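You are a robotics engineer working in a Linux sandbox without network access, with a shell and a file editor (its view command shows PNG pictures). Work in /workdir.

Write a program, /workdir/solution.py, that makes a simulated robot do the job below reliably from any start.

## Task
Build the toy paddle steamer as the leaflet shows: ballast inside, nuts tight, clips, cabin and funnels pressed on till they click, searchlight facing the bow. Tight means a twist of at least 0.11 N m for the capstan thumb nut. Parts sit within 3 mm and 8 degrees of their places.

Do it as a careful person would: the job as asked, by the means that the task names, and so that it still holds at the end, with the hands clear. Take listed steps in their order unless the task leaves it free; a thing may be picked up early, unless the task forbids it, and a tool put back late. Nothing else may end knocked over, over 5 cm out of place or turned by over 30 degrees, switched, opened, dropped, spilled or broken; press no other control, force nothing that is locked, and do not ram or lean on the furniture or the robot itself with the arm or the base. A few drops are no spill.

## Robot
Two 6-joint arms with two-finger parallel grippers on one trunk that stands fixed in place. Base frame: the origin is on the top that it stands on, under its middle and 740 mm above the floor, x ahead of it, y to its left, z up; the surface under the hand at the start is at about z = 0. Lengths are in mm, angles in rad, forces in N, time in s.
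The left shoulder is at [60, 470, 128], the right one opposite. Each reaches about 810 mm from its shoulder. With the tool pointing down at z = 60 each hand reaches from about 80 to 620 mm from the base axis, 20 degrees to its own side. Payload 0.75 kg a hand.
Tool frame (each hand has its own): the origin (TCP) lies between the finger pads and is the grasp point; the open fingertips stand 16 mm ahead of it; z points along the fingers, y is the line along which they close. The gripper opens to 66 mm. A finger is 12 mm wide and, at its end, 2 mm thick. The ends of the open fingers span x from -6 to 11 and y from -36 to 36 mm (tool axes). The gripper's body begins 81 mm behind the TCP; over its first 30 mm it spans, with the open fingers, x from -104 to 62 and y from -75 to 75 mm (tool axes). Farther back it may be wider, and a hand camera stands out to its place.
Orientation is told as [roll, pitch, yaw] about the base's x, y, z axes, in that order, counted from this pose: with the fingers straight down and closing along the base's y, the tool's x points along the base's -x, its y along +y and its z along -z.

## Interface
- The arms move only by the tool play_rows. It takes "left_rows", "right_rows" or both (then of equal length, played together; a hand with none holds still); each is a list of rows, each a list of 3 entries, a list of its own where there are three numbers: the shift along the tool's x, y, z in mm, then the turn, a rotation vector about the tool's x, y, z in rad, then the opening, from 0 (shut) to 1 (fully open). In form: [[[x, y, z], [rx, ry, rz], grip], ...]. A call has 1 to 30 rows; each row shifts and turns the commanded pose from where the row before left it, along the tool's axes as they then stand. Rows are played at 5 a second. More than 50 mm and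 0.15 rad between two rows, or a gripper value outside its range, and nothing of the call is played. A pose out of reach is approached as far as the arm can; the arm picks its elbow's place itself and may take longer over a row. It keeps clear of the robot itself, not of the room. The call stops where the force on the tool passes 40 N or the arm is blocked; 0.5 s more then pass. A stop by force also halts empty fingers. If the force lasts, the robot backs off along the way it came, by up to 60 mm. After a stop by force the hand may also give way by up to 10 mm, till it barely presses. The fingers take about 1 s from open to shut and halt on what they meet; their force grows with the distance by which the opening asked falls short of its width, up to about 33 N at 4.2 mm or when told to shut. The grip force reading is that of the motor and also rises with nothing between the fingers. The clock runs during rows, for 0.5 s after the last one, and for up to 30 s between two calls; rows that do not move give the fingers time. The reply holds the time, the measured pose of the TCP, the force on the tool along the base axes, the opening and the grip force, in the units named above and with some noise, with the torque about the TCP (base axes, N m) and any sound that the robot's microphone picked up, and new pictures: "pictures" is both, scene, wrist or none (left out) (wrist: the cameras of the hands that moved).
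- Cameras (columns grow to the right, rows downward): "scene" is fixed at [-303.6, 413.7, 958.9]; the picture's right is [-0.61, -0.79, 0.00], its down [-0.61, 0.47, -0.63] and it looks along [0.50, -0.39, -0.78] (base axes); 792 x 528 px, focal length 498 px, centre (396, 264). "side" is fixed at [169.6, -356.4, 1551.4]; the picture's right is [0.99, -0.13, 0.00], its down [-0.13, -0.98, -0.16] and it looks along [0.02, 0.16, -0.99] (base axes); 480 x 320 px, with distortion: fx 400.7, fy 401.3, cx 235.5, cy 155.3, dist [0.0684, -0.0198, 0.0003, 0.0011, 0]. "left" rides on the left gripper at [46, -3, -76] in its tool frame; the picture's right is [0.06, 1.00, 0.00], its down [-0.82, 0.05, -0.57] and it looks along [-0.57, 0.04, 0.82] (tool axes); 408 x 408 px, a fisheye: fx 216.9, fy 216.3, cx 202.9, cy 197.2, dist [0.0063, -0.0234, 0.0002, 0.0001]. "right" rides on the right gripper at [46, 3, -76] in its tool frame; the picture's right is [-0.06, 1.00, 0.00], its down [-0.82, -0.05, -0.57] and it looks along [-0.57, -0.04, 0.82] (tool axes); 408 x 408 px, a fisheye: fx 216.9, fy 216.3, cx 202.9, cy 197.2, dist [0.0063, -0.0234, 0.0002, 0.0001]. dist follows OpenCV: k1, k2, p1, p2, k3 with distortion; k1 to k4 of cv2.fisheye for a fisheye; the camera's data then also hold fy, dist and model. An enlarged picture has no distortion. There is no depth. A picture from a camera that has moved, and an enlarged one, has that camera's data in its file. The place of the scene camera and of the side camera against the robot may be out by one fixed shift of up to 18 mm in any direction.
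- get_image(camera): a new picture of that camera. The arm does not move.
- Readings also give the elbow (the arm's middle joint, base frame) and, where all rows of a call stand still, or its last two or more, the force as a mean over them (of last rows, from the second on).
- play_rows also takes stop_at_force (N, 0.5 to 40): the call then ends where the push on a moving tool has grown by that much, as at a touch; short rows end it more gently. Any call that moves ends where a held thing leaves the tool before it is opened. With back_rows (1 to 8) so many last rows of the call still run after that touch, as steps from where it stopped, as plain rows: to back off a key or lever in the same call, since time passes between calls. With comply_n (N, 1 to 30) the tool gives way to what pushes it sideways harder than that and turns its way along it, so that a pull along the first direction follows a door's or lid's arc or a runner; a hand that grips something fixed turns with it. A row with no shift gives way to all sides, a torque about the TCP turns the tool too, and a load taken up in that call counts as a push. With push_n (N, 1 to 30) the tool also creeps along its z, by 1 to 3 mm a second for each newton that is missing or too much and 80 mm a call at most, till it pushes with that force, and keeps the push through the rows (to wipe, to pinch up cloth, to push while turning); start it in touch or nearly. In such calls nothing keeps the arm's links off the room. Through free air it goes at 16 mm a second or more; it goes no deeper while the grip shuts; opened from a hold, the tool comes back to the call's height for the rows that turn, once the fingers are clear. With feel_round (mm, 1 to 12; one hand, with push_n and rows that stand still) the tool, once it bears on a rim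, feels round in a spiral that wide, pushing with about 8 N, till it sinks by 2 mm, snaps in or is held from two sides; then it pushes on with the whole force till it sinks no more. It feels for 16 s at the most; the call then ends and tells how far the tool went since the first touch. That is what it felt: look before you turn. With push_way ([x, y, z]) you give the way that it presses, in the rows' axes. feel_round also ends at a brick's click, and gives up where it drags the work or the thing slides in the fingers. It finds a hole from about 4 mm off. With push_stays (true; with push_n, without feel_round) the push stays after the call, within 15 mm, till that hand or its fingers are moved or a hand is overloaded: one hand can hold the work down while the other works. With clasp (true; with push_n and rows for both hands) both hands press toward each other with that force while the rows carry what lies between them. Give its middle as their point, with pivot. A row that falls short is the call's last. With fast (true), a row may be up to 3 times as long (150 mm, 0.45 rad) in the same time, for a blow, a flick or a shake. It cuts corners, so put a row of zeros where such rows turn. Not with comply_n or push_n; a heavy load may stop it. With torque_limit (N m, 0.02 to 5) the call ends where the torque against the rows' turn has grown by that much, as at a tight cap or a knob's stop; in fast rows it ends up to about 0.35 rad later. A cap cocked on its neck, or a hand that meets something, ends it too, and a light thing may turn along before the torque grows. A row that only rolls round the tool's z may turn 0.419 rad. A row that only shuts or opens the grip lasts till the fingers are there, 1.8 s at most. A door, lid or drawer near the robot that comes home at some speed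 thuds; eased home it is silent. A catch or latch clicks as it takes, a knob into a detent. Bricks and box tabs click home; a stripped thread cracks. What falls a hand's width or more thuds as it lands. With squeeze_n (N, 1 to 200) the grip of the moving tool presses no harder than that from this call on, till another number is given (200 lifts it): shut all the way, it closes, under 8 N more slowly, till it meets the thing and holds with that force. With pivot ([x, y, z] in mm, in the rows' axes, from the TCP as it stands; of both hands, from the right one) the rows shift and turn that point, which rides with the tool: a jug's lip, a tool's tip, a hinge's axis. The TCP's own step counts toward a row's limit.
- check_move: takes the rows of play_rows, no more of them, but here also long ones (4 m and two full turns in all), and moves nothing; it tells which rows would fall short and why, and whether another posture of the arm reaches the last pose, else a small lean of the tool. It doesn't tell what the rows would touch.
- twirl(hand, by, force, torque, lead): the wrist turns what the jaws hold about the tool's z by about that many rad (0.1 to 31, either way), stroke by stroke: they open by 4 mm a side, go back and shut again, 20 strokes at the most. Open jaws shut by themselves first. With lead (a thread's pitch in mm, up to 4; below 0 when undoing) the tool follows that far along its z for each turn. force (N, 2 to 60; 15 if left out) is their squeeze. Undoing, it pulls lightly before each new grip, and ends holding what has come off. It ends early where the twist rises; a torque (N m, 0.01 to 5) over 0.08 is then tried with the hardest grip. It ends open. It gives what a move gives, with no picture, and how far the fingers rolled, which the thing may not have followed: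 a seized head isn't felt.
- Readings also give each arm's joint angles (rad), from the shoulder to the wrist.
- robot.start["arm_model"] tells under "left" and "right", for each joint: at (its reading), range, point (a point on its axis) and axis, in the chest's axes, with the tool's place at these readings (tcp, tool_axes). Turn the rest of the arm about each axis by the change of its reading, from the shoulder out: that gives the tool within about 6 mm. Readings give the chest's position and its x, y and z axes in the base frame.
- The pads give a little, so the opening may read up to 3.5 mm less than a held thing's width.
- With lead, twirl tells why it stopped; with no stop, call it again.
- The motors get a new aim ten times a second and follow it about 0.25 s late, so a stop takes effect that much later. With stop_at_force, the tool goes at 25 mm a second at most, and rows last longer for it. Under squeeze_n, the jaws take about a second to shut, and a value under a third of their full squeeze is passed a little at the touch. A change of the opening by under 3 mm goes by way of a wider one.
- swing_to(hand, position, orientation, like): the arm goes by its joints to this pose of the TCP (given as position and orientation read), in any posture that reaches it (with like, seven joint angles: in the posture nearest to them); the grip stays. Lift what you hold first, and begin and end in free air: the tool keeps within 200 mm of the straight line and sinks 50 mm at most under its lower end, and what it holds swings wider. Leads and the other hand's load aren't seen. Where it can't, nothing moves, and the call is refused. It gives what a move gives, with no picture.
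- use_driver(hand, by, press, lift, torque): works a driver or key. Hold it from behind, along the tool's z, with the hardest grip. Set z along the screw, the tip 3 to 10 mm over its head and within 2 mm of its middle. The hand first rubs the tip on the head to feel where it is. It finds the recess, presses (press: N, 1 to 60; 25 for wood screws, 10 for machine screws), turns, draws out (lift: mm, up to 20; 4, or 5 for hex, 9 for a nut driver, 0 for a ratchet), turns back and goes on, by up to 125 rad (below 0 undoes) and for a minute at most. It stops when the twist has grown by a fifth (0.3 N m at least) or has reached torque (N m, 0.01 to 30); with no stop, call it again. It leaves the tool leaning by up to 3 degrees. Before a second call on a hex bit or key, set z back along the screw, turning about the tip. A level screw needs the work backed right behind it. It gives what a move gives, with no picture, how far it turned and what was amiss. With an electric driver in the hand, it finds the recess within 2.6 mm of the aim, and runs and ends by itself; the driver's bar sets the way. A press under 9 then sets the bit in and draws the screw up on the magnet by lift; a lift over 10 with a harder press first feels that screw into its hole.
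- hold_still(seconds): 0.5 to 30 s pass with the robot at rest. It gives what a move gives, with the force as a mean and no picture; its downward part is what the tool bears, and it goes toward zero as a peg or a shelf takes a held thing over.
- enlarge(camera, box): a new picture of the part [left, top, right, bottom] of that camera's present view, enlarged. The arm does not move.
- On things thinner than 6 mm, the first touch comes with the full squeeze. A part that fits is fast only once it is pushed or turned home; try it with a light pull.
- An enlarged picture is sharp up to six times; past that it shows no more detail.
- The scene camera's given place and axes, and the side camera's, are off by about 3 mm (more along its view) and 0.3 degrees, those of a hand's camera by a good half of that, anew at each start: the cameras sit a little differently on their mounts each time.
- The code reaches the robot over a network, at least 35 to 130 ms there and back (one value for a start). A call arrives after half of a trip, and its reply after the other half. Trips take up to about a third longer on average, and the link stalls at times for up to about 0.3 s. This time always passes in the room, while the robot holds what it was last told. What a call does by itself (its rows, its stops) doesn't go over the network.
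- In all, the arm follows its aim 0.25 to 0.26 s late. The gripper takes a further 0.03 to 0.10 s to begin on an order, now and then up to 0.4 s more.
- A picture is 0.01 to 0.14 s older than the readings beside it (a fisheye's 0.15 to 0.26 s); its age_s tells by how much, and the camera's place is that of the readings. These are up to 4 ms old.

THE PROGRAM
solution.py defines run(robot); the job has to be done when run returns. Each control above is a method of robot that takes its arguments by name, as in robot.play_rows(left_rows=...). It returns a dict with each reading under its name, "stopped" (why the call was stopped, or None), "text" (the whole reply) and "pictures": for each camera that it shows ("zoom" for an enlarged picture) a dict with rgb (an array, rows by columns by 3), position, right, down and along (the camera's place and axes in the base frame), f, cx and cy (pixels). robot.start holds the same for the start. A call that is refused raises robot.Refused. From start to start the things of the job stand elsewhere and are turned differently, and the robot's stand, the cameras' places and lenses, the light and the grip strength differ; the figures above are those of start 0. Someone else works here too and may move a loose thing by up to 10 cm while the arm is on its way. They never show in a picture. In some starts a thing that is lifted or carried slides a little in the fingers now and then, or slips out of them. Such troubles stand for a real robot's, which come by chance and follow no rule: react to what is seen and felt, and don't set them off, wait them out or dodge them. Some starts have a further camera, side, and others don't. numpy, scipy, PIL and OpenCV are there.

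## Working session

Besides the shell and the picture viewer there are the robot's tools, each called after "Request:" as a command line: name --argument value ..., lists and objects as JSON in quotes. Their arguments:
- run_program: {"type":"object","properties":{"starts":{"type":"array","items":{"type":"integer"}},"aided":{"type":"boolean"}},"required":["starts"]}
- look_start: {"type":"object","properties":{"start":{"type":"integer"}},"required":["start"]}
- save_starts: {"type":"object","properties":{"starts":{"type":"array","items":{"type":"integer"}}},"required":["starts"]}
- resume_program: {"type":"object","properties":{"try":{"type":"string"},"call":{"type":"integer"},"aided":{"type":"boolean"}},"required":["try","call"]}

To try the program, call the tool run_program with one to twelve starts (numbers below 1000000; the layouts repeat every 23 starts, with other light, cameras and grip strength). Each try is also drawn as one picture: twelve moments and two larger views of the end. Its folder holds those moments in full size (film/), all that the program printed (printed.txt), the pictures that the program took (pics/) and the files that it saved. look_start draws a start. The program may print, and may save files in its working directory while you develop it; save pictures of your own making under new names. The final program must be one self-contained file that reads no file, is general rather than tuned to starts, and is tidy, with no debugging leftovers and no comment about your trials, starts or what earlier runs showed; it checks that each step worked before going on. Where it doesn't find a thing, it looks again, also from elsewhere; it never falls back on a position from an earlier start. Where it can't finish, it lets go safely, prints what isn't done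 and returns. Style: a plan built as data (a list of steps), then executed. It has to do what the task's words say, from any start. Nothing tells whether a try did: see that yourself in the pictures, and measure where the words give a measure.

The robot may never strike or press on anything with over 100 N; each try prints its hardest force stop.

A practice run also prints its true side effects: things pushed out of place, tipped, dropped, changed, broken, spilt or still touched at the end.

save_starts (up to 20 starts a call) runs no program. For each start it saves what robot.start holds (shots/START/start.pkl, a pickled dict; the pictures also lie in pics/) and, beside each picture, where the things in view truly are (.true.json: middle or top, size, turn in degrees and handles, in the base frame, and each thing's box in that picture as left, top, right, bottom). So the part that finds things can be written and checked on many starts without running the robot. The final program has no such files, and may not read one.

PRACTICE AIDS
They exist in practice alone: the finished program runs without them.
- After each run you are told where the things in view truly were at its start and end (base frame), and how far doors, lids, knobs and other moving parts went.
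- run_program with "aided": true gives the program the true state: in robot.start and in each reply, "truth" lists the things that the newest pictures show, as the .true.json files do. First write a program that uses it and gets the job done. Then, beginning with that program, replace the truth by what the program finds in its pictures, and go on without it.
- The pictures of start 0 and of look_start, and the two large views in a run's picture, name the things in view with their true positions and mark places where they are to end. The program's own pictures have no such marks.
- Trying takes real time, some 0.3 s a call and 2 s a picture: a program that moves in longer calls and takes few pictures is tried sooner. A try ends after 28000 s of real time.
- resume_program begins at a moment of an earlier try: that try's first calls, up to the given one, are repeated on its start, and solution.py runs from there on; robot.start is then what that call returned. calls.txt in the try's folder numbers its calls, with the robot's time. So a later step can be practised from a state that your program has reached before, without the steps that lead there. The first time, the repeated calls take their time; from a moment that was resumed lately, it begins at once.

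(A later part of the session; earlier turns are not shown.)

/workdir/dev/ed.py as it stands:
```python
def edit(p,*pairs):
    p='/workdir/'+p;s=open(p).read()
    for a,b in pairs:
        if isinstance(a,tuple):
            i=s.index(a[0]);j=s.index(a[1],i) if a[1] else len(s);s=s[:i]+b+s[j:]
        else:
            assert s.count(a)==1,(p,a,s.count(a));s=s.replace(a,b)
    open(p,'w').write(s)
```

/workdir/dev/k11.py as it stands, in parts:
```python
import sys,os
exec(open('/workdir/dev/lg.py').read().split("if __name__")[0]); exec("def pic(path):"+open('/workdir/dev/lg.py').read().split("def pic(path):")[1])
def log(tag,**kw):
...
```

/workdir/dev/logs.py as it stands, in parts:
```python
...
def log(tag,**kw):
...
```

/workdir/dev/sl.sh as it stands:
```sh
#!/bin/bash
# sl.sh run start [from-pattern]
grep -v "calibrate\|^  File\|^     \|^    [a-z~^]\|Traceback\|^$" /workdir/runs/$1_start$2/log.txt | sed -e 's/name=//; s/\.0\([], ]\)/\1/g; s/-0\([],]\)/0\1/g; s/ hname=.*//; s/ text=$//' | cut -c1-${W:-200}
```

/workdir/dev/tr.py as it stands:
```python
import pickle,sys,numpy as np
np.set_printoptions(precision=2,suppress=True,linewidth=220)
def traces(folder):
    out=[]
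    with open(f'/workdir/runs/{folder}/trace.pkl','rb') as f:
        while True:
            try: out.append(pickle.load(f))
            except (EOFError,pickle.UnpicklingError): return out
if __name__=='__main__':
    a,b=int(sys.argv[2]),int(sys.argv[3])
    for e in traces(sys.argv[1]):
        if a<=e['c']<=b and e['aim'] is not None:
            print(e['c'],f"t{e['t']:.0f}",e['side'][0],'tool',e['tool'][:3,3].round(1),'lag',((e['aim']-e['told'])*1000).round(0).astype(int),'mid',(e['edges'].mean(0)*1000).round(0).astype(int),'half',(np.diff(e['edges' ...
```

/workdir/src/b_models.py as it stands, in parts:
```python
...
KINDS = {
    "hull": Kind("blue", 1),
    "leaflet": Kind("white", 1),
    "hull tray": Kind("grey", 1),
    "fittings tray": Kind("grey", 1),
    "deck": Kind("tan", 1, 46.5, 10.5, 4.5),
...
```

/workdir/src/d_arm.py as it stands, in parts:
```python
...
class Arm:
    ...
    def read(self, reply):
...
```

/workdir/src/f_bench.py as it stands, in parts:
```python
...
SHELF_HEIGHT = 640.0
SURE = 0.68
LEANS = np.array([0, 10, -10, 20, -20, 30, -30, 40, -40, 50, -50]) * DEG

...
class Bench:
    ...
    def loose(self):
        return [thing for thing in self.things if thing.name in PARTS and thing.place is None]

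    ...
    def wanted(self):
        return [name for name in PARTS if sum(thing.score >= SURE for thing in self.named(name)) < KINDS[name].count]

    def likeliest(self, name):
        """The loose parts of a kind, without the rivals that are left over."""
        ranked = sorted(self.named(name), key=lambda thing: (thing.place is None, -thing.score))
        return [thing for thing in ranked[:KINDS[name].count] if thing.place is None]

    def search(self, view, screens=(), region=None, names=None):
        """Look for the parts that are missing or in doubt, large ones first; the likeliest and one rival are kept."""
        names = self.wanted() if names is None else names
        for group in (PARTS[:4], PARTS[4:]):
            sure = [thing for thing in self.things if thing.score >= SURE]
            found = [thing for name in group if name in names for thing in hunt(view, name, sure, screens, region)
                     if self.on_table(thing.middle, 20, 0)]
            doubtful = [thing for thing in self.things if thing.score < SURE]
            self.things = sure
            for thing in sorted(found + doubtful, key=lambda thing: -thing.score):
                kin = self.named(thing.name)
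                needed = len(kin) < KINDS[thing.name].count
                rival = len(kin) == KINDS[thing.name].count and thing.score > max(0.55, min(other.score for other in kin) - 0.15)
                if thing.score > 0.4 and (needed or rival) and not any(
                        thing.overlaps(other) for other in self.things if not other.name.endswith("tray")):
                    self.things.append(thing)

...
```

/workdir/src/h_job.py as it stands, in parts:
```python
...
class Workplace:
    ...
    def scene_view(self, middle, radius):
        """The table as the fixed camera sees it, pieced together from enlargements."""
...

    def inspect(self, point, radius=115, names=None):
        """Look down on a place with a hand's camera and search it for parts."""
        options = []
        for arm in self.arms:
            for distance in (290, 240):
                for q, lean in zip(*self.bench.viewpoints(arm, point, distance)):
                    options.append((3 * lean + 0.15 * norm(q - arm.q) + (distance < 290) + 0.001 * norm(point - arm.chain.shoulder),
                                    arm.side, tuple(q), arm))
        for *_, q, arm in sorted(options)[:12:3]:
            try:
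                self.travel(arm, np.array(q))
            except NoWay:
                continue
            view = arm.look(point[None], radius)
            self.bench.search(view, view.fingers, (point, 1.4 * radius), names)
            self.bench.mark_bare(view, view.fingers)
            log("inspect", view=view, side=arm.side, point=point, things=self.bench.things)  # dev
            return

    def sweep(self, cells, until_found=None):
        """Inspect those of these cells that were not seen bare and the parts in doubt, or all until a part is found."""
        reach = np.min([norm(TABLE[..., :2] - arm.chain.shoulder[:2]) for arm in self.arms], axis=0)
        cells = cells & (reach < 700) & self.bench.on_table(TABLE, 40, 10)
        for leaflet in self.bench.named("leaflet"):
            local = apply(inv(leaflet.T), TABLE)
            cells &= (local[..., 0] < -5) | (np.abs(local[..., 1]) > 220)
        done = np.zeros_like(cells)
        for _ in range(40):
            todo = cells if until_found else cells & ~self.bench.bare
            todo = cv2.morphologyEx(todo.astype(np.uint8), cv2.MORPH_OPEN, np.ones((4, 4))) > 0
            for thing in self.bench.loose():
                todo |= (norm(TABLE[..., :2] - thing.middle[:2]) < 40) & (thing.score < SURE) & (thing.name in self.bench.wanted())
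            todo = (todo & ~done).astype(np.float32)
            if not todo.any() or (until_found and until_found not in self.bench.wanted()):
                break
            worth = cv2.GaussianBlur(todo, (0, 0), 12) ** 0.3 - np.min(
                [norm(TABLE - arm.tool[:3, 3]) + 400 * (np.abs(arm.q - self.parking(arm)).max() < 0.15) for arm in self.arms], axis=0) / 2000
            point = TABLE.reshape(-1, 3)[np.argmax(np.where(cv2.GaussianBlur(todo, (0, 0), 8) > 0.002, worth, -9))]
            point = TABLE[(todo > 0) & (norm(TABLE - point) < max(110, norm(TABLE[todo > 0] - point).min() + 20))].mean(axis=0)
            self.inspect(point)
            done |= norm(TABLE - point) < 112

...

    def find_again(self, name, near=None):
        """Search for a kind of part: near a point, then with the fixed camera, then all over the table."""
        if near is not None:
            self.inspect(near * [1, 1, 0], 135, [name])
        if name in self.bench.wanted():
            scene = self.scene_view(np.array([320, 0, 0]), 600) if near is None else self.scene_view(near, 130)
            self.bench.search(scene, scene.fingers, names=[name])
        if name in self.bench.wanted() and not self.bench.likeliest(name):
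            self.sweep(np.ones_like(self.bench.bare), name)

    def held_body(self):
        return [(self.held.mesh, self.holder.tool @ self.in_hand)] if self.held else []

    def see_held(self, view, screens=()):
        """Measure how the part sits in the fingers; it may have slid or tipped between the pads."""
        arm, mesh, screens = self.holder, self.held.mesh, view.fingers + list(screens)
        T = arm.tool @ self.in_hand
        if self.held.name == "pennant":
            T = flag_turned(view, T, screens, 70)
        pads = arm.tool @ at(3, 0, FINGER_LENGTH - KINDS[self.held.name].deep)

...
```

View /workdir/pics/m.png

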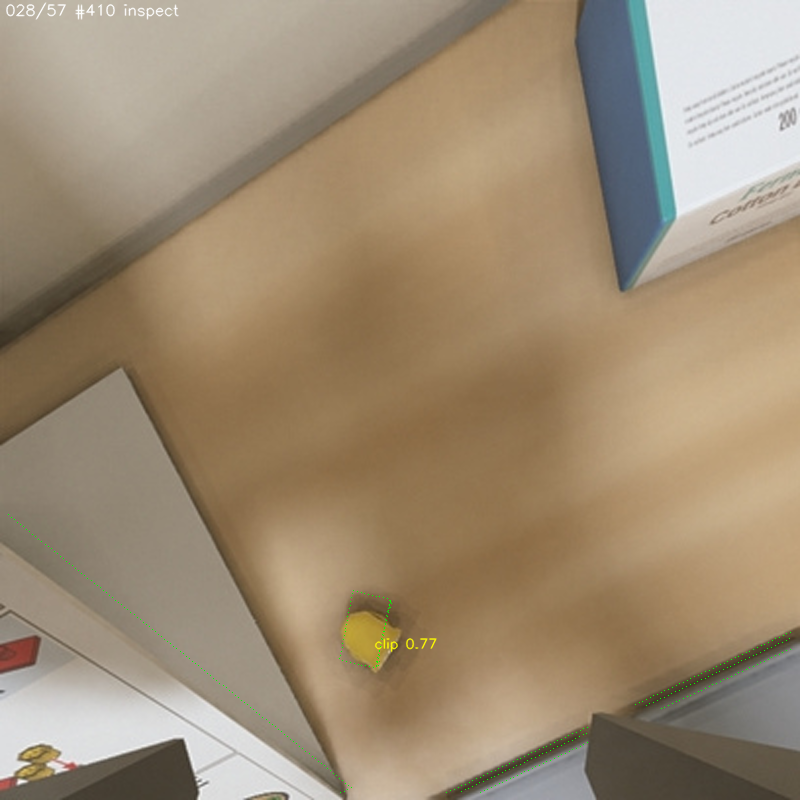

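```bash
cd /workdir; python3 - <<'E'
import sys;sys.path.insert(0,'/workdir/dev')
from ed import edit
edit('src/f_bench.py',
('''    def search(self, view, screens=(), region=None, names=None):''','''    def lacks(self, name):
        return not any(thing.score >= SURE for thing in self.likeliest(name))

    def search(self, view, screens=(), region=None, names=None):'''),
('SURE = 0.68\n','SURE, DOUBTFUL = 0.68, 0.6   # scores of a thing that need not be looked at again, and of one that should be\n'))
edit('src/h_job.py',
(('    def find_again(self','    def held_body'),'''    def find_again(self, name, near=None):
        """Search for a kind of part: near a point, with the fixed camera, among its look-alikes, then all over the table."""
        bench = self.bench
        if near is not None:
            self.inspect(near * [1, 1, 0], 135)
        if name in bench.wanted():
            known = bench.loose()
            scene = self.scene_view(np.array([320, 0, 0]), 600) if near is None else self.scene_view(near, 130)
            bench.search(scene, scene.fingers, names=[name])
            for thing in set(bench.loose()) - set(known):
                thing.score = min(thing.score, DOUBTFUL)
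        alike = [thing for thing in bench.loose() if KINDS[thing.name].paint == KINDS[name].paint]
        for thing in sorted(alike, key=lambda thing: (thing.name != name, thing.score)):
            if bench.lacks(name):
                thing.score = min(thing.score, DOUBTFUL)
                self.inspect(thing.middle * [1, 1, 0])
        if bench.lacks(name):
            self.sweep(np.ones_like(bench.bare), name)

'''),
('(until_found and until_found not in self.bench.wanted())','(until_found and not self.bench.lacks(until_found))'),
('def inspect(self, point, radius=115, names=None):','def inspect(self, point, radius=115):'),
('self.bench.search(view, view.fingers, (point, 1.4 * radius), names)','self.bench.search(view, view.fingers, (point, 1.4 * radius))'))
E
grep -n "inspect(" src/*.py | cut -c1-120; for s in 65 44 85 61 43 54 63 58 53 56 45; do W=170 dev/sl.sh 028 $s | awk -v s=$s '/== step/{st=$4" "$5} /trouble|findboat|STOPPED|out of reach/{print s, st, $0}' | cut -c1-170; done
```

```text
src/h_job.py:162:    def inspect(self, point, radius=115):
src/h_job.py:201:            self.inspect(point)
src/h_job.py:233:            self.inspect(near * [1, 1, 0], 135)
src/h_job.py:244:                self.inspect(thing.middle * [1, 1, 0])
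65 pennant call #419 t1598 c1029 trouble what=Missing('the pennant is not where it was')
44 stern nut #158 t557 c325 trouble what=Missing('the nut is not where it was')
85 bow nut    STOPPED play_rows stopped in row 14 (left hand): the arm was blocked (hand on something outside); the commanded pose is now the measured one [('left_positio
85 bow nut #214 t849 c561 findboat support=0.87 moved=[-109.53,-33.39,2.56,0.01,-0.02,1.05]
61 port life #153 t577 c364 findboat support=0.9 moved=[-0.89,0.6,0.63,0.01,-0.03,0.02]
61 call 1202 #480 t1861 c1210 trouble what=Trouble('the searchlight does not sit')
43 bow nut #191 t746 c490 trouble what=Missing('the nut is not where it was')
43 bow nut #196 t778 c504 trouble what=Balked('the hand does not get to the nut')
43 cabin call #299 t1197 c797 findboat support=0.76 moved=[-3.27,-6,7.82,0.01,-0.01,0.02]
43 starboard funnel #376 t1498 c968 trouble what=Trouble('no funnel has been found')
43 starboard funnel #418 t1716 c1082 trouble what=Trouble('no funnel has been found')
43 searchlight call #564 t2258 c1419 trouble what=Balked('the hand does not get to the searchlight')
43 call 1543 #620 t2462 c1544 trouble what=Trouble('the searchlight does not sit')
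54 starboard crown #341 t1400 c891 trouble what=Balked('the hand does not get to the crown')
54 pennant call #437 t1695 c1087 trouble what=Trouble('the pennant does not sit')
63 bow nut #208 t846 c542 trouble what=Missing('the nut is not where it was')
63 cabin call #255 t1110 c734 trouble what=Balked('the hand does not get to the cabin')
58 call 985 #422 t1527 c992 trouble what=Trouble('the searchlight does not sit')
56 stern nut #154 t576 c359 trouble what=Missing('the nut is not where it was')
45 port clip #63 t273 c158 trouble what=Balked('the hand does not get to the clip')
45 deck call #144 t527 c339 findboat support=0.93 moved=[0.74,-0.47,1.65,0,-0.01,-0.01]
```

```bash
cd /workdir; W=230 dev/sl.sh 028 85 | awk '/== step 8/{f=1} /== step 9/{f=0} f' | head -32 | cut -c1-200
```

```text
== step 8 bow nut call 476 t 733 cpu 40
#190 t733 c476 plan nut cost=2.02 lean=0 yaw=315 side=left at=[178.71,333.97,5.2] relay=None
#191 t738 c478 locate nut score=0.8 moved=[-0.76,0.72,-1.59,-0.01,0.01,0]
#192 t743 c482 close nut score=0.9 moved=[-0.45,-0.02,-0.12,0,0.01,-0.02]
#193 t750 c487 grip nut width=22.5 miss=[0.39,-0.42,-0.39,0,-0.01,0] shift=[-0.62,0.78,-0.09,0,0,0]
#194 t756 c490 boat support=0.85 moved=[0.5,0.9,1.1,0,0,-0.01]
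#195 t756 c491 held nut support=[0.88,0.88] seen=205 moved=[0.63,0.11,0.22,0,0.01,0]
#196 t756 c491 mouth hull support=0.88 seen=89 moved=[-0.52,-0.65,0.28,0.01,0,0.01]
#197 t760 c494 held nut support=[0.87,0.87] seen=205 moved=[0.06,0.07,-0.09,0,0,-0.01]
#198 t760 c494 mouth hull support=0.94 seen=58 moved=[-0.34,-0.04,1.06,0,-0.01,0.01]
#199 t765 c497 trim tries=2 miss=[0.3,-0.27,0,0.38,0.32,-0.06] above=10.41
#200 t768 c499 held nut support=[0.89,0.89] seen=207 moved=[-0.3,-0.1,-0.05,0,-0.02,-0.01]
#201 t768 c499 dip nut miss=[0.06,-0.3,-7.87,-0.13,0.04,0.42] slid=0.32
#202 t770 c500 press newtons=2 left=5.96 force=[-4.13,10.91,-2.06] heard=
#203 t775 c504 boat support=0.85 moved=[0.25,0.52,0.82,0,-0.01,0.01]
#204 t775 c505 nut nut support=0.94 moved=[-0.69,0.46,-0.56]
#205 t787 c511 stroke twist=0.06 z=84.05 width=22.5
#206 t793 c515 boat support=0.83 moved=[0.54,2.11,0.1,0,0,-0.03]
#207 t793 c516 nut nut support=0.95 moved=[-0.71,0.33,-0.59]
#208 t805 c522 stroke twist=0.04 z=81.19 width=23.1
#209 t811 c526 boat support=0.85 moved=[0.77,-1.65,-0.08,0,0,0.01]
#210 t811 c527 nut nut support=0.96 moved=[-0.75,0.42,-0.38]
#211 t823 c533 stroke twist=0.04 z=71.41 width=21.3
   STOPPED play_rows stopped in row 14 (left hand): the arm was blocked (hand on something outside); the commanded pose is now the measured one [('left_position', [284.5, -50.4, 75.7]), ('left_force',
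   TEXT heard: pop play_rows 536
#212 t828 c537 boat support=0.24 moved=[3.64,1.37,-0.5,0,-0.02,-0.02]
#213 t828 c538 nut nut support=0.38 moved=[3.64,-1.61,1.29]
#214 t849 c561 findboat support=0.87 moved=[-109.53,-33.39,2.56,0.01,-0.02,1.05]
#215 t859 c564 boat support=0.92 moved=[1.24,-3.8,2.45,-0.02,0.02,0.01]
#216 t859 c565 nut nut support=0.96 moved=[-1.37,-0.64,-0.02]
#217 t867 c569 stroke twist=-0.02 z=72.77 width=20.9
#218 t873 c573 boat support=0.84 moved=[1.97,-0.23,-0.28,0.01,0,0.01]
```

```bash
cd /workdir; for s in 65 44 85 61 43 54 63 58 53 56 45; do W=170 dev/sl.sh 028 $s | awk -v s=$s '/== step 17/{g=1} /== step 20/{f=1;print "--"} (f||g)&&/ seat search/{print s,$0}' | cut -c1-150; done
```

```text
65 #401 t1534 c992 seat searchlight support=0.93 paint=0.92 across=0.52 along=-0.7 turn=[-0.18,-0.18,-0.77]
--
65 #437 t1656 c1081 seat searchlight support=0.93 paint=0.92 across=0.71 along=-2.54 turn=[-0.42,-1.43,-0.46]
44 #441 t1727 c1069 seat searchlight support=0.99 paint=0.96 across=0.75 along=-1.09 turn=[-0.22,-0.48,-0.14]
--
44 #485 t1862 c1157 seat searchlight support=0.92 paint=0.98 across=1.12 along=-2.26 turn=[1.79,0.26,-1.11]
85 #419 t1572 c1058 seat searchlight support=0.98 paint=0.87 across=0.8 along=0.12 turn=[7.19,-5.3,-1.61]
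85 #421 t1579 c1062 seat searchlight support=0.79 paint=0.8 across=0.33 along=-3.64 turn=[3.94,5.46,1.75]
--
85 #453 t1681 c1133 seat searchlight support=0.92 paint=0.92 across=0.83 along=-3.15 turn=[1.43,-1.17,0]
61 #445 t1754 c1139 seat searchlight support=0.96 paint=0.87 across=1.37 along=-0.32 turn=[0.14,-0.1,0.82]
--
61 #477 t1860 c1207 seat searchlight support=0.83 paint=0.9 across=1.25 along=-10.51 turn=[6.44,-7.93,5.31]
61 #479 t1861 c1210 seat searchlight support=0.83 paint=0.89 across=1.26 along=-8.72 turn=[6.07,-5.28,4.04]
61 #496 t1908 c1244 seat searchlight support=0.96 paint=0.86 across=1.14 along=-0.12 turn=[0.03,-0.04,0.49]
43 #587 t2361 c1478 seat searchlight support=0.91 paint=0.97 across=0.86 along=-0.12 turn=[-0.29,-0.03,2.28]
--
43 #634 t2512 c1580 seat searchlight support=0.96 paint=0.86 across=0.71 along=-0.74 turn=[-0.26,0.48,0.03]
54 #402 t1589 c1021 seat searchlight support=0.99 paint=1 across=0.07 along=-1.51 turn=[-1.31,1.39,0.55]
--
54 #454 t1749 c1127 seat searchlight support=0.91 paint=0.9 across=1.03 along=-2.75 turn=[-1.24,0.3,2.15]
63 #406 t1608 c1059 seat searchlight support=0.94 paint=0.8 across=0.92 along=-0.34 turn=[0.04,-0.3,0.51]
--
63 #438 t1706 c1125 seat searchlight support=0.91 paint=0.89 across=1.22 along=0.59 turn=[0.29,7.04,-0.06]
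58 #387 t1421 c920 seat searchlight support=0.97 paint=0.67 across=0.51 along=-2.87 turn=[-1.31,0.72,-0.96]
--
58 #419 t1525 c989 seat searchlight support=0.83 paint=0.85 across=1.27 along=-10.04 turn=[4.13,-2.78,2.46]
58 #421 t1527 c992 seat searchlight support=0.82 paint=0.89 across=0.81 along=-8.75 turn=[6.24,-5.15,2.89]
58 #438 t1579 c1028 seat searchlight support=0.94 paint=0.86 across=0.74 along=-0.52 turn=[-0.32,0.48,-1.15]
53 #435 t1621 c1091 seat searchlight support=1 paint=0.99 across=0.58 along=-1.63 turn=[2.39,-0.91,-0.37]
--
53 #469 t1730 c1166 seat searchlight support=0.89 paint=0.92 across=1.09 along=-0.88 turn=[0.04,0.07,-0.82]
56 #400 t1534 c1016 seat searchlight support=0.96 paint=0.93 across=0.79 along=-0.62 turn=[-0.03,-0.07,-0.55]
--
56 #444 t1727 c1132 seat searchlight support=0.84 paint=0.94 across=0.5 along=-14.17 turn=[-6.91,-7.87,-3.8]
56 #446 t1732 c1135 seat searchlight support=0.94 paint=0.79 across=0.17 along=-1.54 turn=[0.12,-0.44,-1.32]
45 #462 t1762 c1156 seat searchlight support=0.98 paint=0.81 across=1.13 along=0.07 turn=[0.14,0.09,0.22]
--
45 #494 t1858 c1220 seat searchlight support=0.84 paint=0.83 across=1.38 along=-9.98 turn=[4.93,-3.63,1.06]
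45 #496 t1863 c1223 seat searchlight support=0.95 paint=0.79 across=0.78 along=-4.7 turn=[-0.3,-0.68,0.06]
```

```bash
cd /workdir; python3 dev/tr.py 028_start85 518 537 | cut -c1-150; for a in "45 149 158" "43 497 504" "43 1411 1419" "54 883 891" "63 726 734"; do set -- $a; echo "== $1"; W=170 dev/sl.sh 028 $1 | grep -B3 -m9 "c$3 trouble" | cut -c1-130; python3 dev/tr.py 028_start$1 $(($3-6)) $3 | cut -c1-135; done
```

```text
518 t796 l tool [286.5 -47.8  79.7] lag [-8 -7 19 -4 -6 -4] mid [ -6 -28  27  -3 -12   1] half [ 3 20  2  2  1  1] F [ 1 -2  2] M [0.13, 0.04, -0.03] 
519 t798 l tool [286.7 -47.1  79.2] lag [-2 -8 15 -3 -5 -3] mid [ -5 -28  24  -2 -10  -4] half [ 3 21  5  2  3  1] F [-4  9 -1] M [-0.22, -0.01, -0.04
520 t800 l tool [286.8 -47.2  82.1] lag [ -3  -6  21  -1 -11   0] mid [ -5 -29  20  -4  -8  -2] half [ 3 21  5  0  3  1] F [-1  1  3] M [0.23, -0.01, 
521 t802 l tool [286.8 -47.3  82.1] lag [ -3  -5  22  -1 -11   0] mid [ -5 -29  20  -4  -8  -2] half [ 3 21  5  0  3  1] F [ 3 -8  9] M [0.23, 0.03, 0
522 t805 l tool [287.3 -46.9  81.2] lag [ -4 -15  39  -2 -26   2] mid [ -5 -29  20  -4  -8  -2] half [ 3 21  5  0  3  1] F [-6 12  0] M [-0.15, 0.01, 
523 t806 l tool [286.9 -47.5  85.2] lag [ -5 -30  36  -1 -22  -2] mid [ -5 -29  20  -4  -8  -2] half [ 3 21  5  0  3  1] F [-3  7 -5] M [-0.18, -0.11,
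524 t808 l tool [287.1 -47.6  85.4] lag [ -4 -30  37  -4 -21  -2] mid [ -5 -29  20  -4  -8  -2] half [ 3 21  5  0  3  1] F [-2  6 -3] M [-0.14, 0.01, 
525 t811 l tool [287.2 -47.9  86.1] lag [ -5 -28  35  -1 -19 -10] mid [ -5 -29  20  -4  -8  -2] half [ 3 21  5  0  3  1] F [ 2 -4  1] M [0.22, 0.02, -
528 t813 l tool [287.6 -48.8  83.4] lag [ -5 -10  39  -2 -27  -5] mid [ -5 -29  20  -4  -8  -2] half [ 3 21  5  0  3  1] F [-3  7  1] M [0.21, 0.01, -
529 t815 l tool [288.2 -49.9  82. ] lag [ -6 -51  49   1 -31  -4] mid [ -5 -30  30  -3 -23  -2] half [ 3 20  9  1  3  1] F [  5 -13   1] M [0.2, 0.07,
530 t816 l tool [287.5 -48.8  75.6] lag [ -7 -50  31   3 -15  -7] mid [ -5 -31  40   0 -28  -5] half [ 3 21  9  1  3  1] F [  7 -17   1] M [0.15, 0.07
531 t818 l tool [287.3 -48.4  75.6] lag [ -7 -49  30   2 -16  -6] mid [ -5 -29  22   2 -12  -5] half [ 3 21  9  1  3  1] F [  6 -14   0] M [-0.04, 0.0
532 t819 l tool [287.3 -48.5  75.4] lag [ -6  -9  34   0 -19  -7] mid [ -5 -29  22   2 -12  -5] half [ 3 21  9  1  3  1] F [-2  4  2] M [-0.01, 0.14, 
533 t823 l tool [286.6 -47.8  71.4] lag [ -6 -18  38   0 -25   3] mid [ -5 -29  22   2 -12  -5] half [ 3 21  9  1  3  1] F [-5 13  0] M [0.22, 0.03, 0
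534 t824 l tool [286.9 -48.2  74.9] lag [ -5 -30  35   1 -22  -7] mid [ -5 -29  22   2 -12  -5] half [ 3 21  9  1  3  1] F [-3  9 -5] M [-0.18, 0.06, 
535 t825 l tool [287.3 -48.1  75.2] lag [ -4 -29  35  -2 -22  -5] mid [ -5 -29  22   2 -12  -5] half [ 3 21  9  1  3  1] F [-5 11 -6] M [-0.16, -0.06,
536 t828 l tool [288.1 -45.9  77.1] lag [   -7   -27    36    -3   -33 -1253] mid [ -5 -29  22   2 -12  -5] half [ 3 21  9  1  3  1] F [-2  9 -2] M [-
== 45
#60 t256 c148 plan clip cost=0.05 lean=0 yaw=270 side=left at=[217.43,135.29,-3.32] relay=None
#61 t262 c150 locate clip score=0.94 moved=[-0.7,0.15,0.58,-0.01,0.03,0]
#62 t265 c153 close clip score=0.97 moved=[-0.32,0.12,1.38,0,-0.02,0]
#63 t273 c158 trouble what=Balked('the hand does not get to the clip')
152 t265 l tool [221.  135.6  26.6] lag [  4   2   6 -20  -9  17] mid [  4 -21  -4 -17  -4  13] half [ 3 22  9  2  2  3] F [ 0 -1  3] M
154 t267 l tool [219.6 135.4  20.4] lag [-6  3  1 -7  0  0] mid [  2 -20  -3 -18  -7  14] half [ 3 22  9  2  2  3] F [ 1 -1  3] M [0.16
155 t268 l tool [220.2 133.6  22.2] lag [ -4   3 -15 -15   9   7] mid [ -3 -19  -8  -9   2   3] half [ 3 22  9  2  2  3] F [-3  7  0] M
156 t270 l tool [219.9 136.3  21.3] lag [ -3   4  -1 -17   9   6] mid [ -1 -18  -7 -17   6  10] half [ 3 22  8  2  3  3] F [ 0 -1  2] M
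157 t272 l tool [219.8 134.1  21.7] lag [ -3   1  -8 -16  -3   8] mid [ -3 -18  -8 -16   5   6] half [ 1 22  7  1  3  1] F [-3  6  1] M
158 t273 l tool [220.1 132.6  26.2] lag [ -3 -32   2 -16  -1  10] mid [ -3 -21  -5 -17   0   8] half [ 1 22  4  0  3  1] F [ 4 -8 -2] M
== 43
#193 t754 c493 plan nut cost=16.17 lean=-40 yaw=30 side=left at=[644.88,466.02,1.19] relay=[140,50,0]
#194 t766 c496 locate nut score=0.9 moved=[-0.36,0.41,0.81,0,0,0]
#195 t769 c499 close nut score=0.81 moved=[-0.15,-0.13,0.44,0,0,0.23]
#196 t778 c504 trouble what=Balked('the hand does not get to the nut')
498 t769 l tool [640.2 463.   35.7] lag [  6   2  17  37   5 -26] mid [  4 -15  10  41   2 -25] half [ 2 18  7  1  3  1] F [ 2 -1  3] M
500 t772 l tool [640.4 462.9  29.8] lag [  0   2   0  28  18 -18] mid [  4 -15  10  36   8 -25] half [ 2 18  7  1  3  1] F [-10   2   1
501 t774 l tool [639.5 462.7  30.8] lag [  0   1   5  30   8 -15] mid [  3 -15   7  30  14 -16] half [ 3 18  7  2  3  1] F [-10   2   1
502 t775 l tool [640.3 462.1  31.2] lag [  6 -33  23  36  -2 -19] mid [  3 -15  12  32   5 -16] half [ 3 18  7  2  3  1] F [ 9 -2 -1] M
503 t777 l tool [638.6 462.5  28.7] lag [  6 -33  19  33  -3 -20] mid [  3 -15  14  34   1 -21] half [ 3 18  9  2  3  1] F [10 -2 -1] M
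504 t778 l tool [642.9 461.3  33.8] lag [  6 -33  13  30  -4 -19] mid [  3 -15  10  30   1 -20] half [ 3 18  9  2  3  1] F [-3  0 -3] M
== 43
#561 t2243 c1411 plan searchlight cost=25.75 lean=30 yaw=90 side=right at=[174.6,-377.18,2.23] relay=[140,-60,0]
#562 t2249 c1413 locate searchlight score=0.84 moved=[-3.84,5.54,0.32,0.01,-0.01,0]
#563 t2255 c1417 close searchlight score=0.92 moved=[-0.2,0.21,-0.6,0,0,0]
#564 t2258 c1419 trouble what=Balked('the hand does not get to the searchlight')
1414 t2251 r tool [ 175.  -367.7   54.9] lag [ 0 18 -5 -7  5  5] mid [ -6   1  -1  -7   3 -10] half [ 3 19  4  1  3  2] F [1 0 3] M [-0
1415 t2253 r tool [ 176.3 -365.5   58.9] lag [ -3  -8 -14  -9   8   3] mid [-2  0 -9 -8  9  3] half [ 3 18  4  1  3  2] F [ 1  0 -5] M 
1416 t2255 r tool [ 176.1 -366.2   27.8] lag [ -8  20  -6 -10   2   3] mid [ -6   5 -10  -8   7   1] half [ 3 13  5  1  1  2] F [0 0 3]
1418 t2257 r tool [ 177.4 -365.    24.8] lag [ -2  33   0  -9 -14   6] mid [ -6   7 -10  -8   3   1] half [ 3 13  4  1  1  2] F [ 2 -2 
1419 t2258 r tool [ 177.5 -365.3   25.3] lag [-5  7 -9 -7  0  2] mid [ -6   7 -10  -8   3   1] half [ 3 13  4  1  1  2] F [-1 -2 -1] M 
== 54
#338 t1383 c881 plan crown cost=1.04 lean=-10 yaw=315 side=right at=[633.7,-408,0.15] relay=None
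#339 t1388 c883 locate crown score=0.93 moved=[-2.04,-2.87,-2.25,0.01,0.01,-0.01]
#340 t1392 c886 close crown score=0.91 moved=[0.11,0.15,-0.11,0,0,0]
#341 t1400 c891 trouble what=Balked('the hand does not get to the crown')
885 t1392 r tool [ 633.3 -410.7   26.2] lag [  7  17 -27  -2  12   0] mid [  9   2 -38  -4  15   4] half [ 2 17  8  1  2  2] F [3 0 3] 
887 t1394 r tool [ 633.2 -410.4   18.2] lag [  5  11 -21  -1   8  -3] mid [  9   1 -35  -4  15  -2] half [ 2 17  8  2  2  2] F [0 0 2] 
888 t1396 r tool [ 632.9 -410.9   18.4] lag [  4 -28 -15   4   3  -5] mid [  7  -6 -29  -2  11  -2] half [ 2 17  8  2  2  2] F [ 4  0 -
889 t1397 r tool [ 632.4 -411.8   17.7] lag [  5 -32 -13   4   1  -3] mid [  6  -8 -23   2   6  -2] half [ 2 19  8  2  2  2] F [14  1 -
890 t1399 r tool [ 631.5 -410.2   18.4] lag [  9 -27 -28  -2  11   4] mid [  7 -13 -22   3   3  -1] half [ 2 19  8  2  2  2] F [15  1 -
891 t1400 r tool [ 635.5 -409.4   23.7] lag [  8  12 -33  -8  15   5] mid [  7  -8 -36  -3  14   1] half [ 2 19  8  2  2  3] F [-13  -1
== 63
#252 t1084 c721 plan cabin cost=0.11 lean=0 yaw=180 side=right at=[440.95,-61.15,-0.99] relay=None
#253 t1096 c725 locate cabin score=0.75 moved=[-1.52,-1.21,1.26,0.03,0.05,0.01]
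#254 t1102 c729 close cabin score=0.72 moved=[-0.1,-0.07,0.56,0,0,0]
#255 t1110 c734 trouble what=Balked('the hand does not get to the cabin')
728 t1102 r tool [441.8 -66.1  40. ] lag [ 0  3  0 12  7  2] mid [ -1 -25  10  12  -5  -2] half [ 3 18  6  2  3  3] F [1 2 2] M [-0.2, 
730 t1104 r tool [439.5 -64.5  30.5] lag [ 3 -5  5  7  1 -1] mid [  2 -20  -6  10   9  -1] half [ 3 23  6  2  3  3] F [-6 -7  0] M [0.2
731 t1106 r tool [441.6 -63.1  37.4] lag [ -2 -55  24   8 -13  -3] mid [  2 -28  -1   9   4  -4] half [ 2 23  6  2  3  3] F [ 4  5 -3] 
732 t1107 r tool [440.7 -64.8  35.7] lag [ -1 -46  14  10  -5   3] mid [  1 -31  19  11 -11  -2] half [ 3 24  6  2  3  1] F [10 11 -1] 
733 t1109 r tool [439.7 -65.1  30. ] lag [ 4  0 -6  7  7  4] mid [  2 -22   8   9  -2   0] half [ 3 24  6  1  3  3] F [-8 -9  0] M [0.2
734 t1110 r tool [442.8 -62.9  38.7] lag [ -1 -47  14   8  -3   3] mid [  2 -23   3   8   4   2] half [ 2 23  9  2  3  3] F [ 0  0 -4] 
```

```bash
cd /workdir; python3 dev/tr.py 028_start85 531 537 | sed 's/mid.*half [^F]*//' | cut -c1-170; grep -m1 STOPPED runs/028_start85/log.txt | cut -c1-500; sed -n '533,537p' runs/028_start85/calls.txt; python3 dev/lg.py 028_start85 209 210 212 215 w=1600 >/dev/null; grep -n '"nut":' -A3 src/b_models.py | head -12 | cut -c1-250
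```

```text
531 t818 l tool [287.3 -48.4  75.6] lag [ -7 -49  30   2 -16  -6] F [  6 -14   0] M [-0.04, 0.01, -0.02] w 23.3 6.2
532 t819 l tool [287.3 -48.5  75.4] lag [ -6  -9  34   0 -19  -7] F [-2  4  2] M [-0.01, 0.14, 0.01] w 23.3 5.8
533 t823 l tool [286.6 -47.8  71.4] lag [ -6 -18  38   0 -25   3] F [-5 13  0] M [0.22, 0.03, 0.04] w 21.3 5.6
534 t824 l tool [286.9 -48.2  74.9] lag [ -5 -30  35   1 -22  -7] F [-3  9 -5] M [-0.18, 0.06, -0.01] w 21.3 5.2
535 t825 l tool [287.3 -48.1  75.2] lag [ -4 -29  35  -2 -22  -5] F [-5 11 -6] M [-0.16, -0.06, -0.04] w 34.6 0.1
536 t828 l tool [288.1 -45.9  77.1] lag [   -7   -27    36    -3   -33 -1253] F [-2  9 -2] M [-0.22, 0.1, -0.51] w 37.9 5.8
   STOPPED play_rows stopped in row 14 (left hand): the arm was blocked (hand on something outside); the commanded pose is now the measured one [('left_position', [284.5, -50.4, 75.7]), ('left_force', [-1.9, 9.3, -2.3]), ('left_joint angles', [1.171, 0.878, 0.0, 0.686, -0.021, 1.588, 1.445])]
533 823.0 s play_rows
534 824.1 s play_rows
535 825.3 s play_rows
536 828.5 s play_rows
537 828.5 s get_image
118:    "nut": Mesh(lathe("black", [(0, 0), (8.7, 0), (8.7, 15), (12, 15), (12, 25), (6, 26.5), (0, 27)])),
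119-    "funnel": Mesh(lathe(["black", "black", "red", "black", "black", "black", "black"],
120-                         [(0, 0), (9, 0), (9, 46), (9, 56), (9, 66), (5.8, 66), (5.8, 75), (0, 75)])),
121-    "wheelhouse": Mesh(loft("white", (SQUARE[0], 0), (SQUARE[0], 28), (SQUARE[1], 28), (SQUARE[1], 0), (SQUARE[0], 0)),
--
182:    "nut": Kind("black", 0, 24, 20, 7, ANY, count=2),
183-    "basket": Kind("green", 0, 26, 9, 5, ANY),
184-    "life ring": Kind("orange", 0, 28, 3.8, 3.8, ANY, count=2, perch=7.0),
185-    "pennant": Kind("red", 1, 12, 12, 5, spare=dict.fromkeys((-35, 35, 145, 215), 12)),
```

View /workdir/pics/m.png

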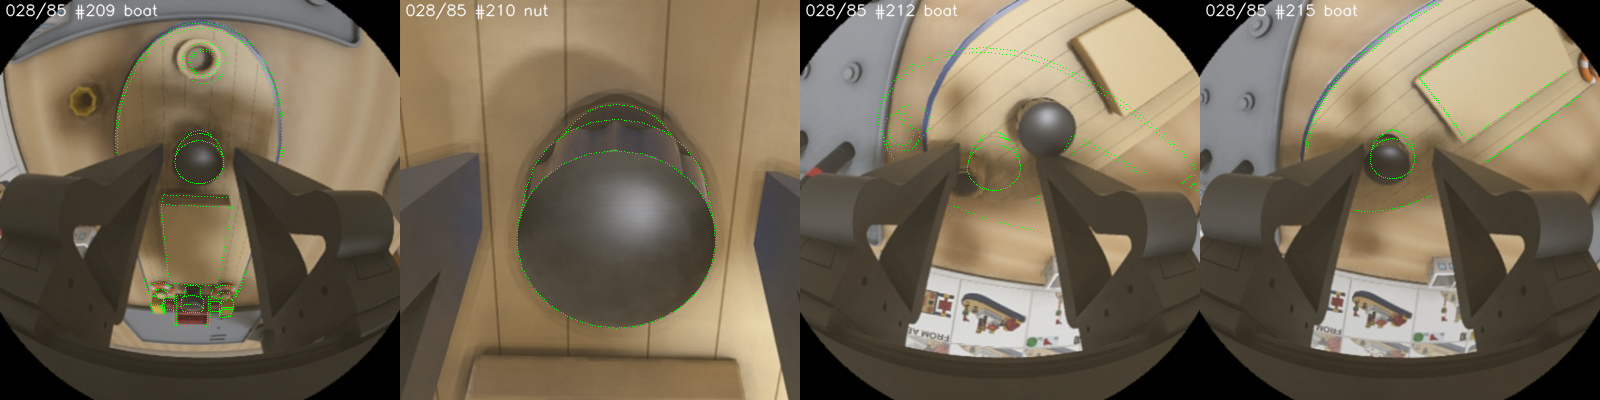

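```bash
cd /workdir; python3 - <<'E'
import re,glob,numpy as np,collections,sys
sys.path.insert(0,'dev')
from tr import traces
R=[]
for f in glob.glob('runs/02[4-8]_start*/log.txt'):
    L=open(f).read().splitlines()
    try: T={e['c']:e for e in traces(f.split('/')[1])}
    except Exception: continue
    for i,l in enumerate(L):
        m=re.search(r' c(\d+) stroke twist=(\S+) z=(\S+) width=(\S+)',l)
        if m and int(m[1])-1 in T:
            nxt=[x for x in L[i+1:i+4] if ' boat ' in x]
            if not nxt: continue
            b=re.search(r'support=(\S+) moved=\[(.*?)\]',nxt[0]);v=np.array(b[2].split(','),float)
            e=T[int(m[1])-1]
            R.append((f[5:-8],int(m[1]),float(m[4]),float(m[4])-e['width'],float(m[3]),float(m[3])-e['tool'][2,3],float(b[1]),np.hypot(*v[:2]),abs(v[5])*57))
A=np.array([r[2:] for r in R]);print(len(A));np.set_printoptions(precision=1,suppress=True)
for k,n in enumerate(['width','dwidth','z','dz','support','move','turn']): print(n,np.percentile(A[:,k],[0,1,5,50,95,99,100]).round(2))
for r in R:
    if r[3]<-1.3 or r[6]<.6 or r[8]>8: print(r[0],r[1],np.round(r[2:],2))
E
```

```text
498
width [20.6 21.4 22.5 22.9 23.4 23.6 23.7]
dwidth [-2.  -0.8 -0.4  0.   0.1  0.3  0.5]
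z [69.9 71.7 74.1 77.5 81.6 84.  85.4]
dz [-6.6 -3.8 -2.1 -1.  -0.6 -0.3  3.1]
support [0.2 0.7 0.8 0.9 0.9 0.9 0.9]
move [0.1 0.2 0.4 1.3 3.1 3.9 5.2]
turn [0.  0.  0.  0.  0.6 1.1 1.7]
025_start29 404 [21.4 -1.4 70.4 -2.6  0.9  2.6  0. ]
025_start32 584 [21.7 -1.5 72.  -6.6  0.8  0.7  0. ]
028_start85 533 [21.3 -2.  71.4 -4.   0.2  3.9  1.1]
```

```bash
cd /workdir; cat > dev/k12.py <<'E'
import re,glob,numpy as np,sys
sys.path.insert(0,'/workdir/dev')
from tr import traces
np.set_printoptions(precision=1,suppress=True,linewidth=200)
S=[]
for f in sorted(glob.glob('/workdir/runs/02[68]_start*/log.txt')):
    T={e['c']:e for e in traces(f.split('/')[3])};L=open(f).read()
    for m in re.finditer(r' c(\d+) close .*\n#\d+ t\d+ c(\d+) grip',L):
        a,b=int(m[1]),int(m[2]);seq=[T[c] for c in range(a-1,b) if c in T]
        if len(seq)>=3: S.append((f.split('/')[3],seq))
print(len(S))
# within a site: lag = c + h*sign(own last move) + coupling*sign(shoulder's last move)
for j in (0,1,2,3,4):
    X,Y=[],[]
    for f,seq in S:
        rows=[]
        for p,e in zip(seq,seq[1:]):
            d=(e['told']-p['told'])*1000
            if abs(d[j])>1.0: rows.append((np.sign(d[j]),d[j],(e['aim']-e['told'])[1]*1000*(j!=1),(e['aim']-e['told'])[j]*1000))
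        if len(rows)>1:
            r=np.array(rows);r-=r.mean(0);X+=list(r[:,:3]);Y+=list(r[:,3])
    X,Y=np.array(X),np.array(Y)
    for cols in([0],[0,1],[0,1,2]):
        w=np.linalg.lstsq(X[:,cols],Y,rcond=None)[0];print(j,len(Y),'coef',[round(x,2) for x in w],'rms',round(Y.std(),1),round((Y-X[:,cols]@w).std(),1))
for f,seq in S[40:400:60]:
    if len(seq)>4:
        print(f)
        for p,e in zip(seq,seq[1:]): print('  daim',((e['aim']-p['aim'])*1000)[[1,2,4]],'dtold',((e['told']-p['told'])*1000)[[1,2,4]],'lag',((e['aim']-e['told'])*1000)[[1,2,4]],'z',e['tool'][2,3].round(1))
E
python3 dev/k12.py
```

```text
319
0 680 coef [np.float64(1.64)] rms 2.2 1.6
0 680 coef [np.float64(1.96), np.float64(-0.07)] rms 2.2 1.6
0 680 coef [np.float64(1.96), np.float64(-0.07), np.float64(0.0)] rms 2.2 1.6
1 900 coef [np.float64(15.79)] rms 14.8 5.2
1 900 coef [np.float64(15.51), np.float64(0.03)] rms 14.8 5.2
1 900 coef [np.float64(15.51), np.float64(0.03), np.float64(0.0)] rms 14.8 5.2
2 972 coef [np.float64(4.74)] rms 5.8 4.0
2 972 coef [np.float64(4.71), np.float64(0.0)] rms 5.8 4.0
2 972 coef [np.float64(4.83), np.float64(-0.02), np.float64(-0.06)] rms 5.8 3.9
3 858 coef [np.float64(0.7)] rms 2.6 2.5
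3 858 coef [np.float64(0.57), np.float64(0.02)] rms 2.6 2.5
3 858 coef [np.float64(0.59), np.float64(0.02), np.float64(-0.01)] rms 2.6 2.5
4 998 coef [np.float64(1.67)] rms 3.6 3.3
4 998 coef [np.float64(1.13), np.float64(0.05)] rms 3.6 3.2
4 998 coef [np.float64(1.16), np.float64(0.05), np.float64(0.03)] rms 3.6 3.2
028_start44
  daim [ 49.9   4.2 -12.1] dtold [12.2  3.8 -9.8] lag [10.2 -9.5  2.1] z 22.1
  daim [-39.8   0.3   2.4] dtold [-3.7 -0.7  4.9] lag [-25.9  -8.5  -0.4] z 24.0
  daim [37.7  1.  -5.2] dtold [-1.2  2.6 -5. ] lag [ 13.  -10.   -0.6] z 23.9
  daim [  2.8 -11.3   2.4] dtold [ 1.1 -0.5 -1.9] lag [ 14.8 -20.8   3.7] z 23.5
```

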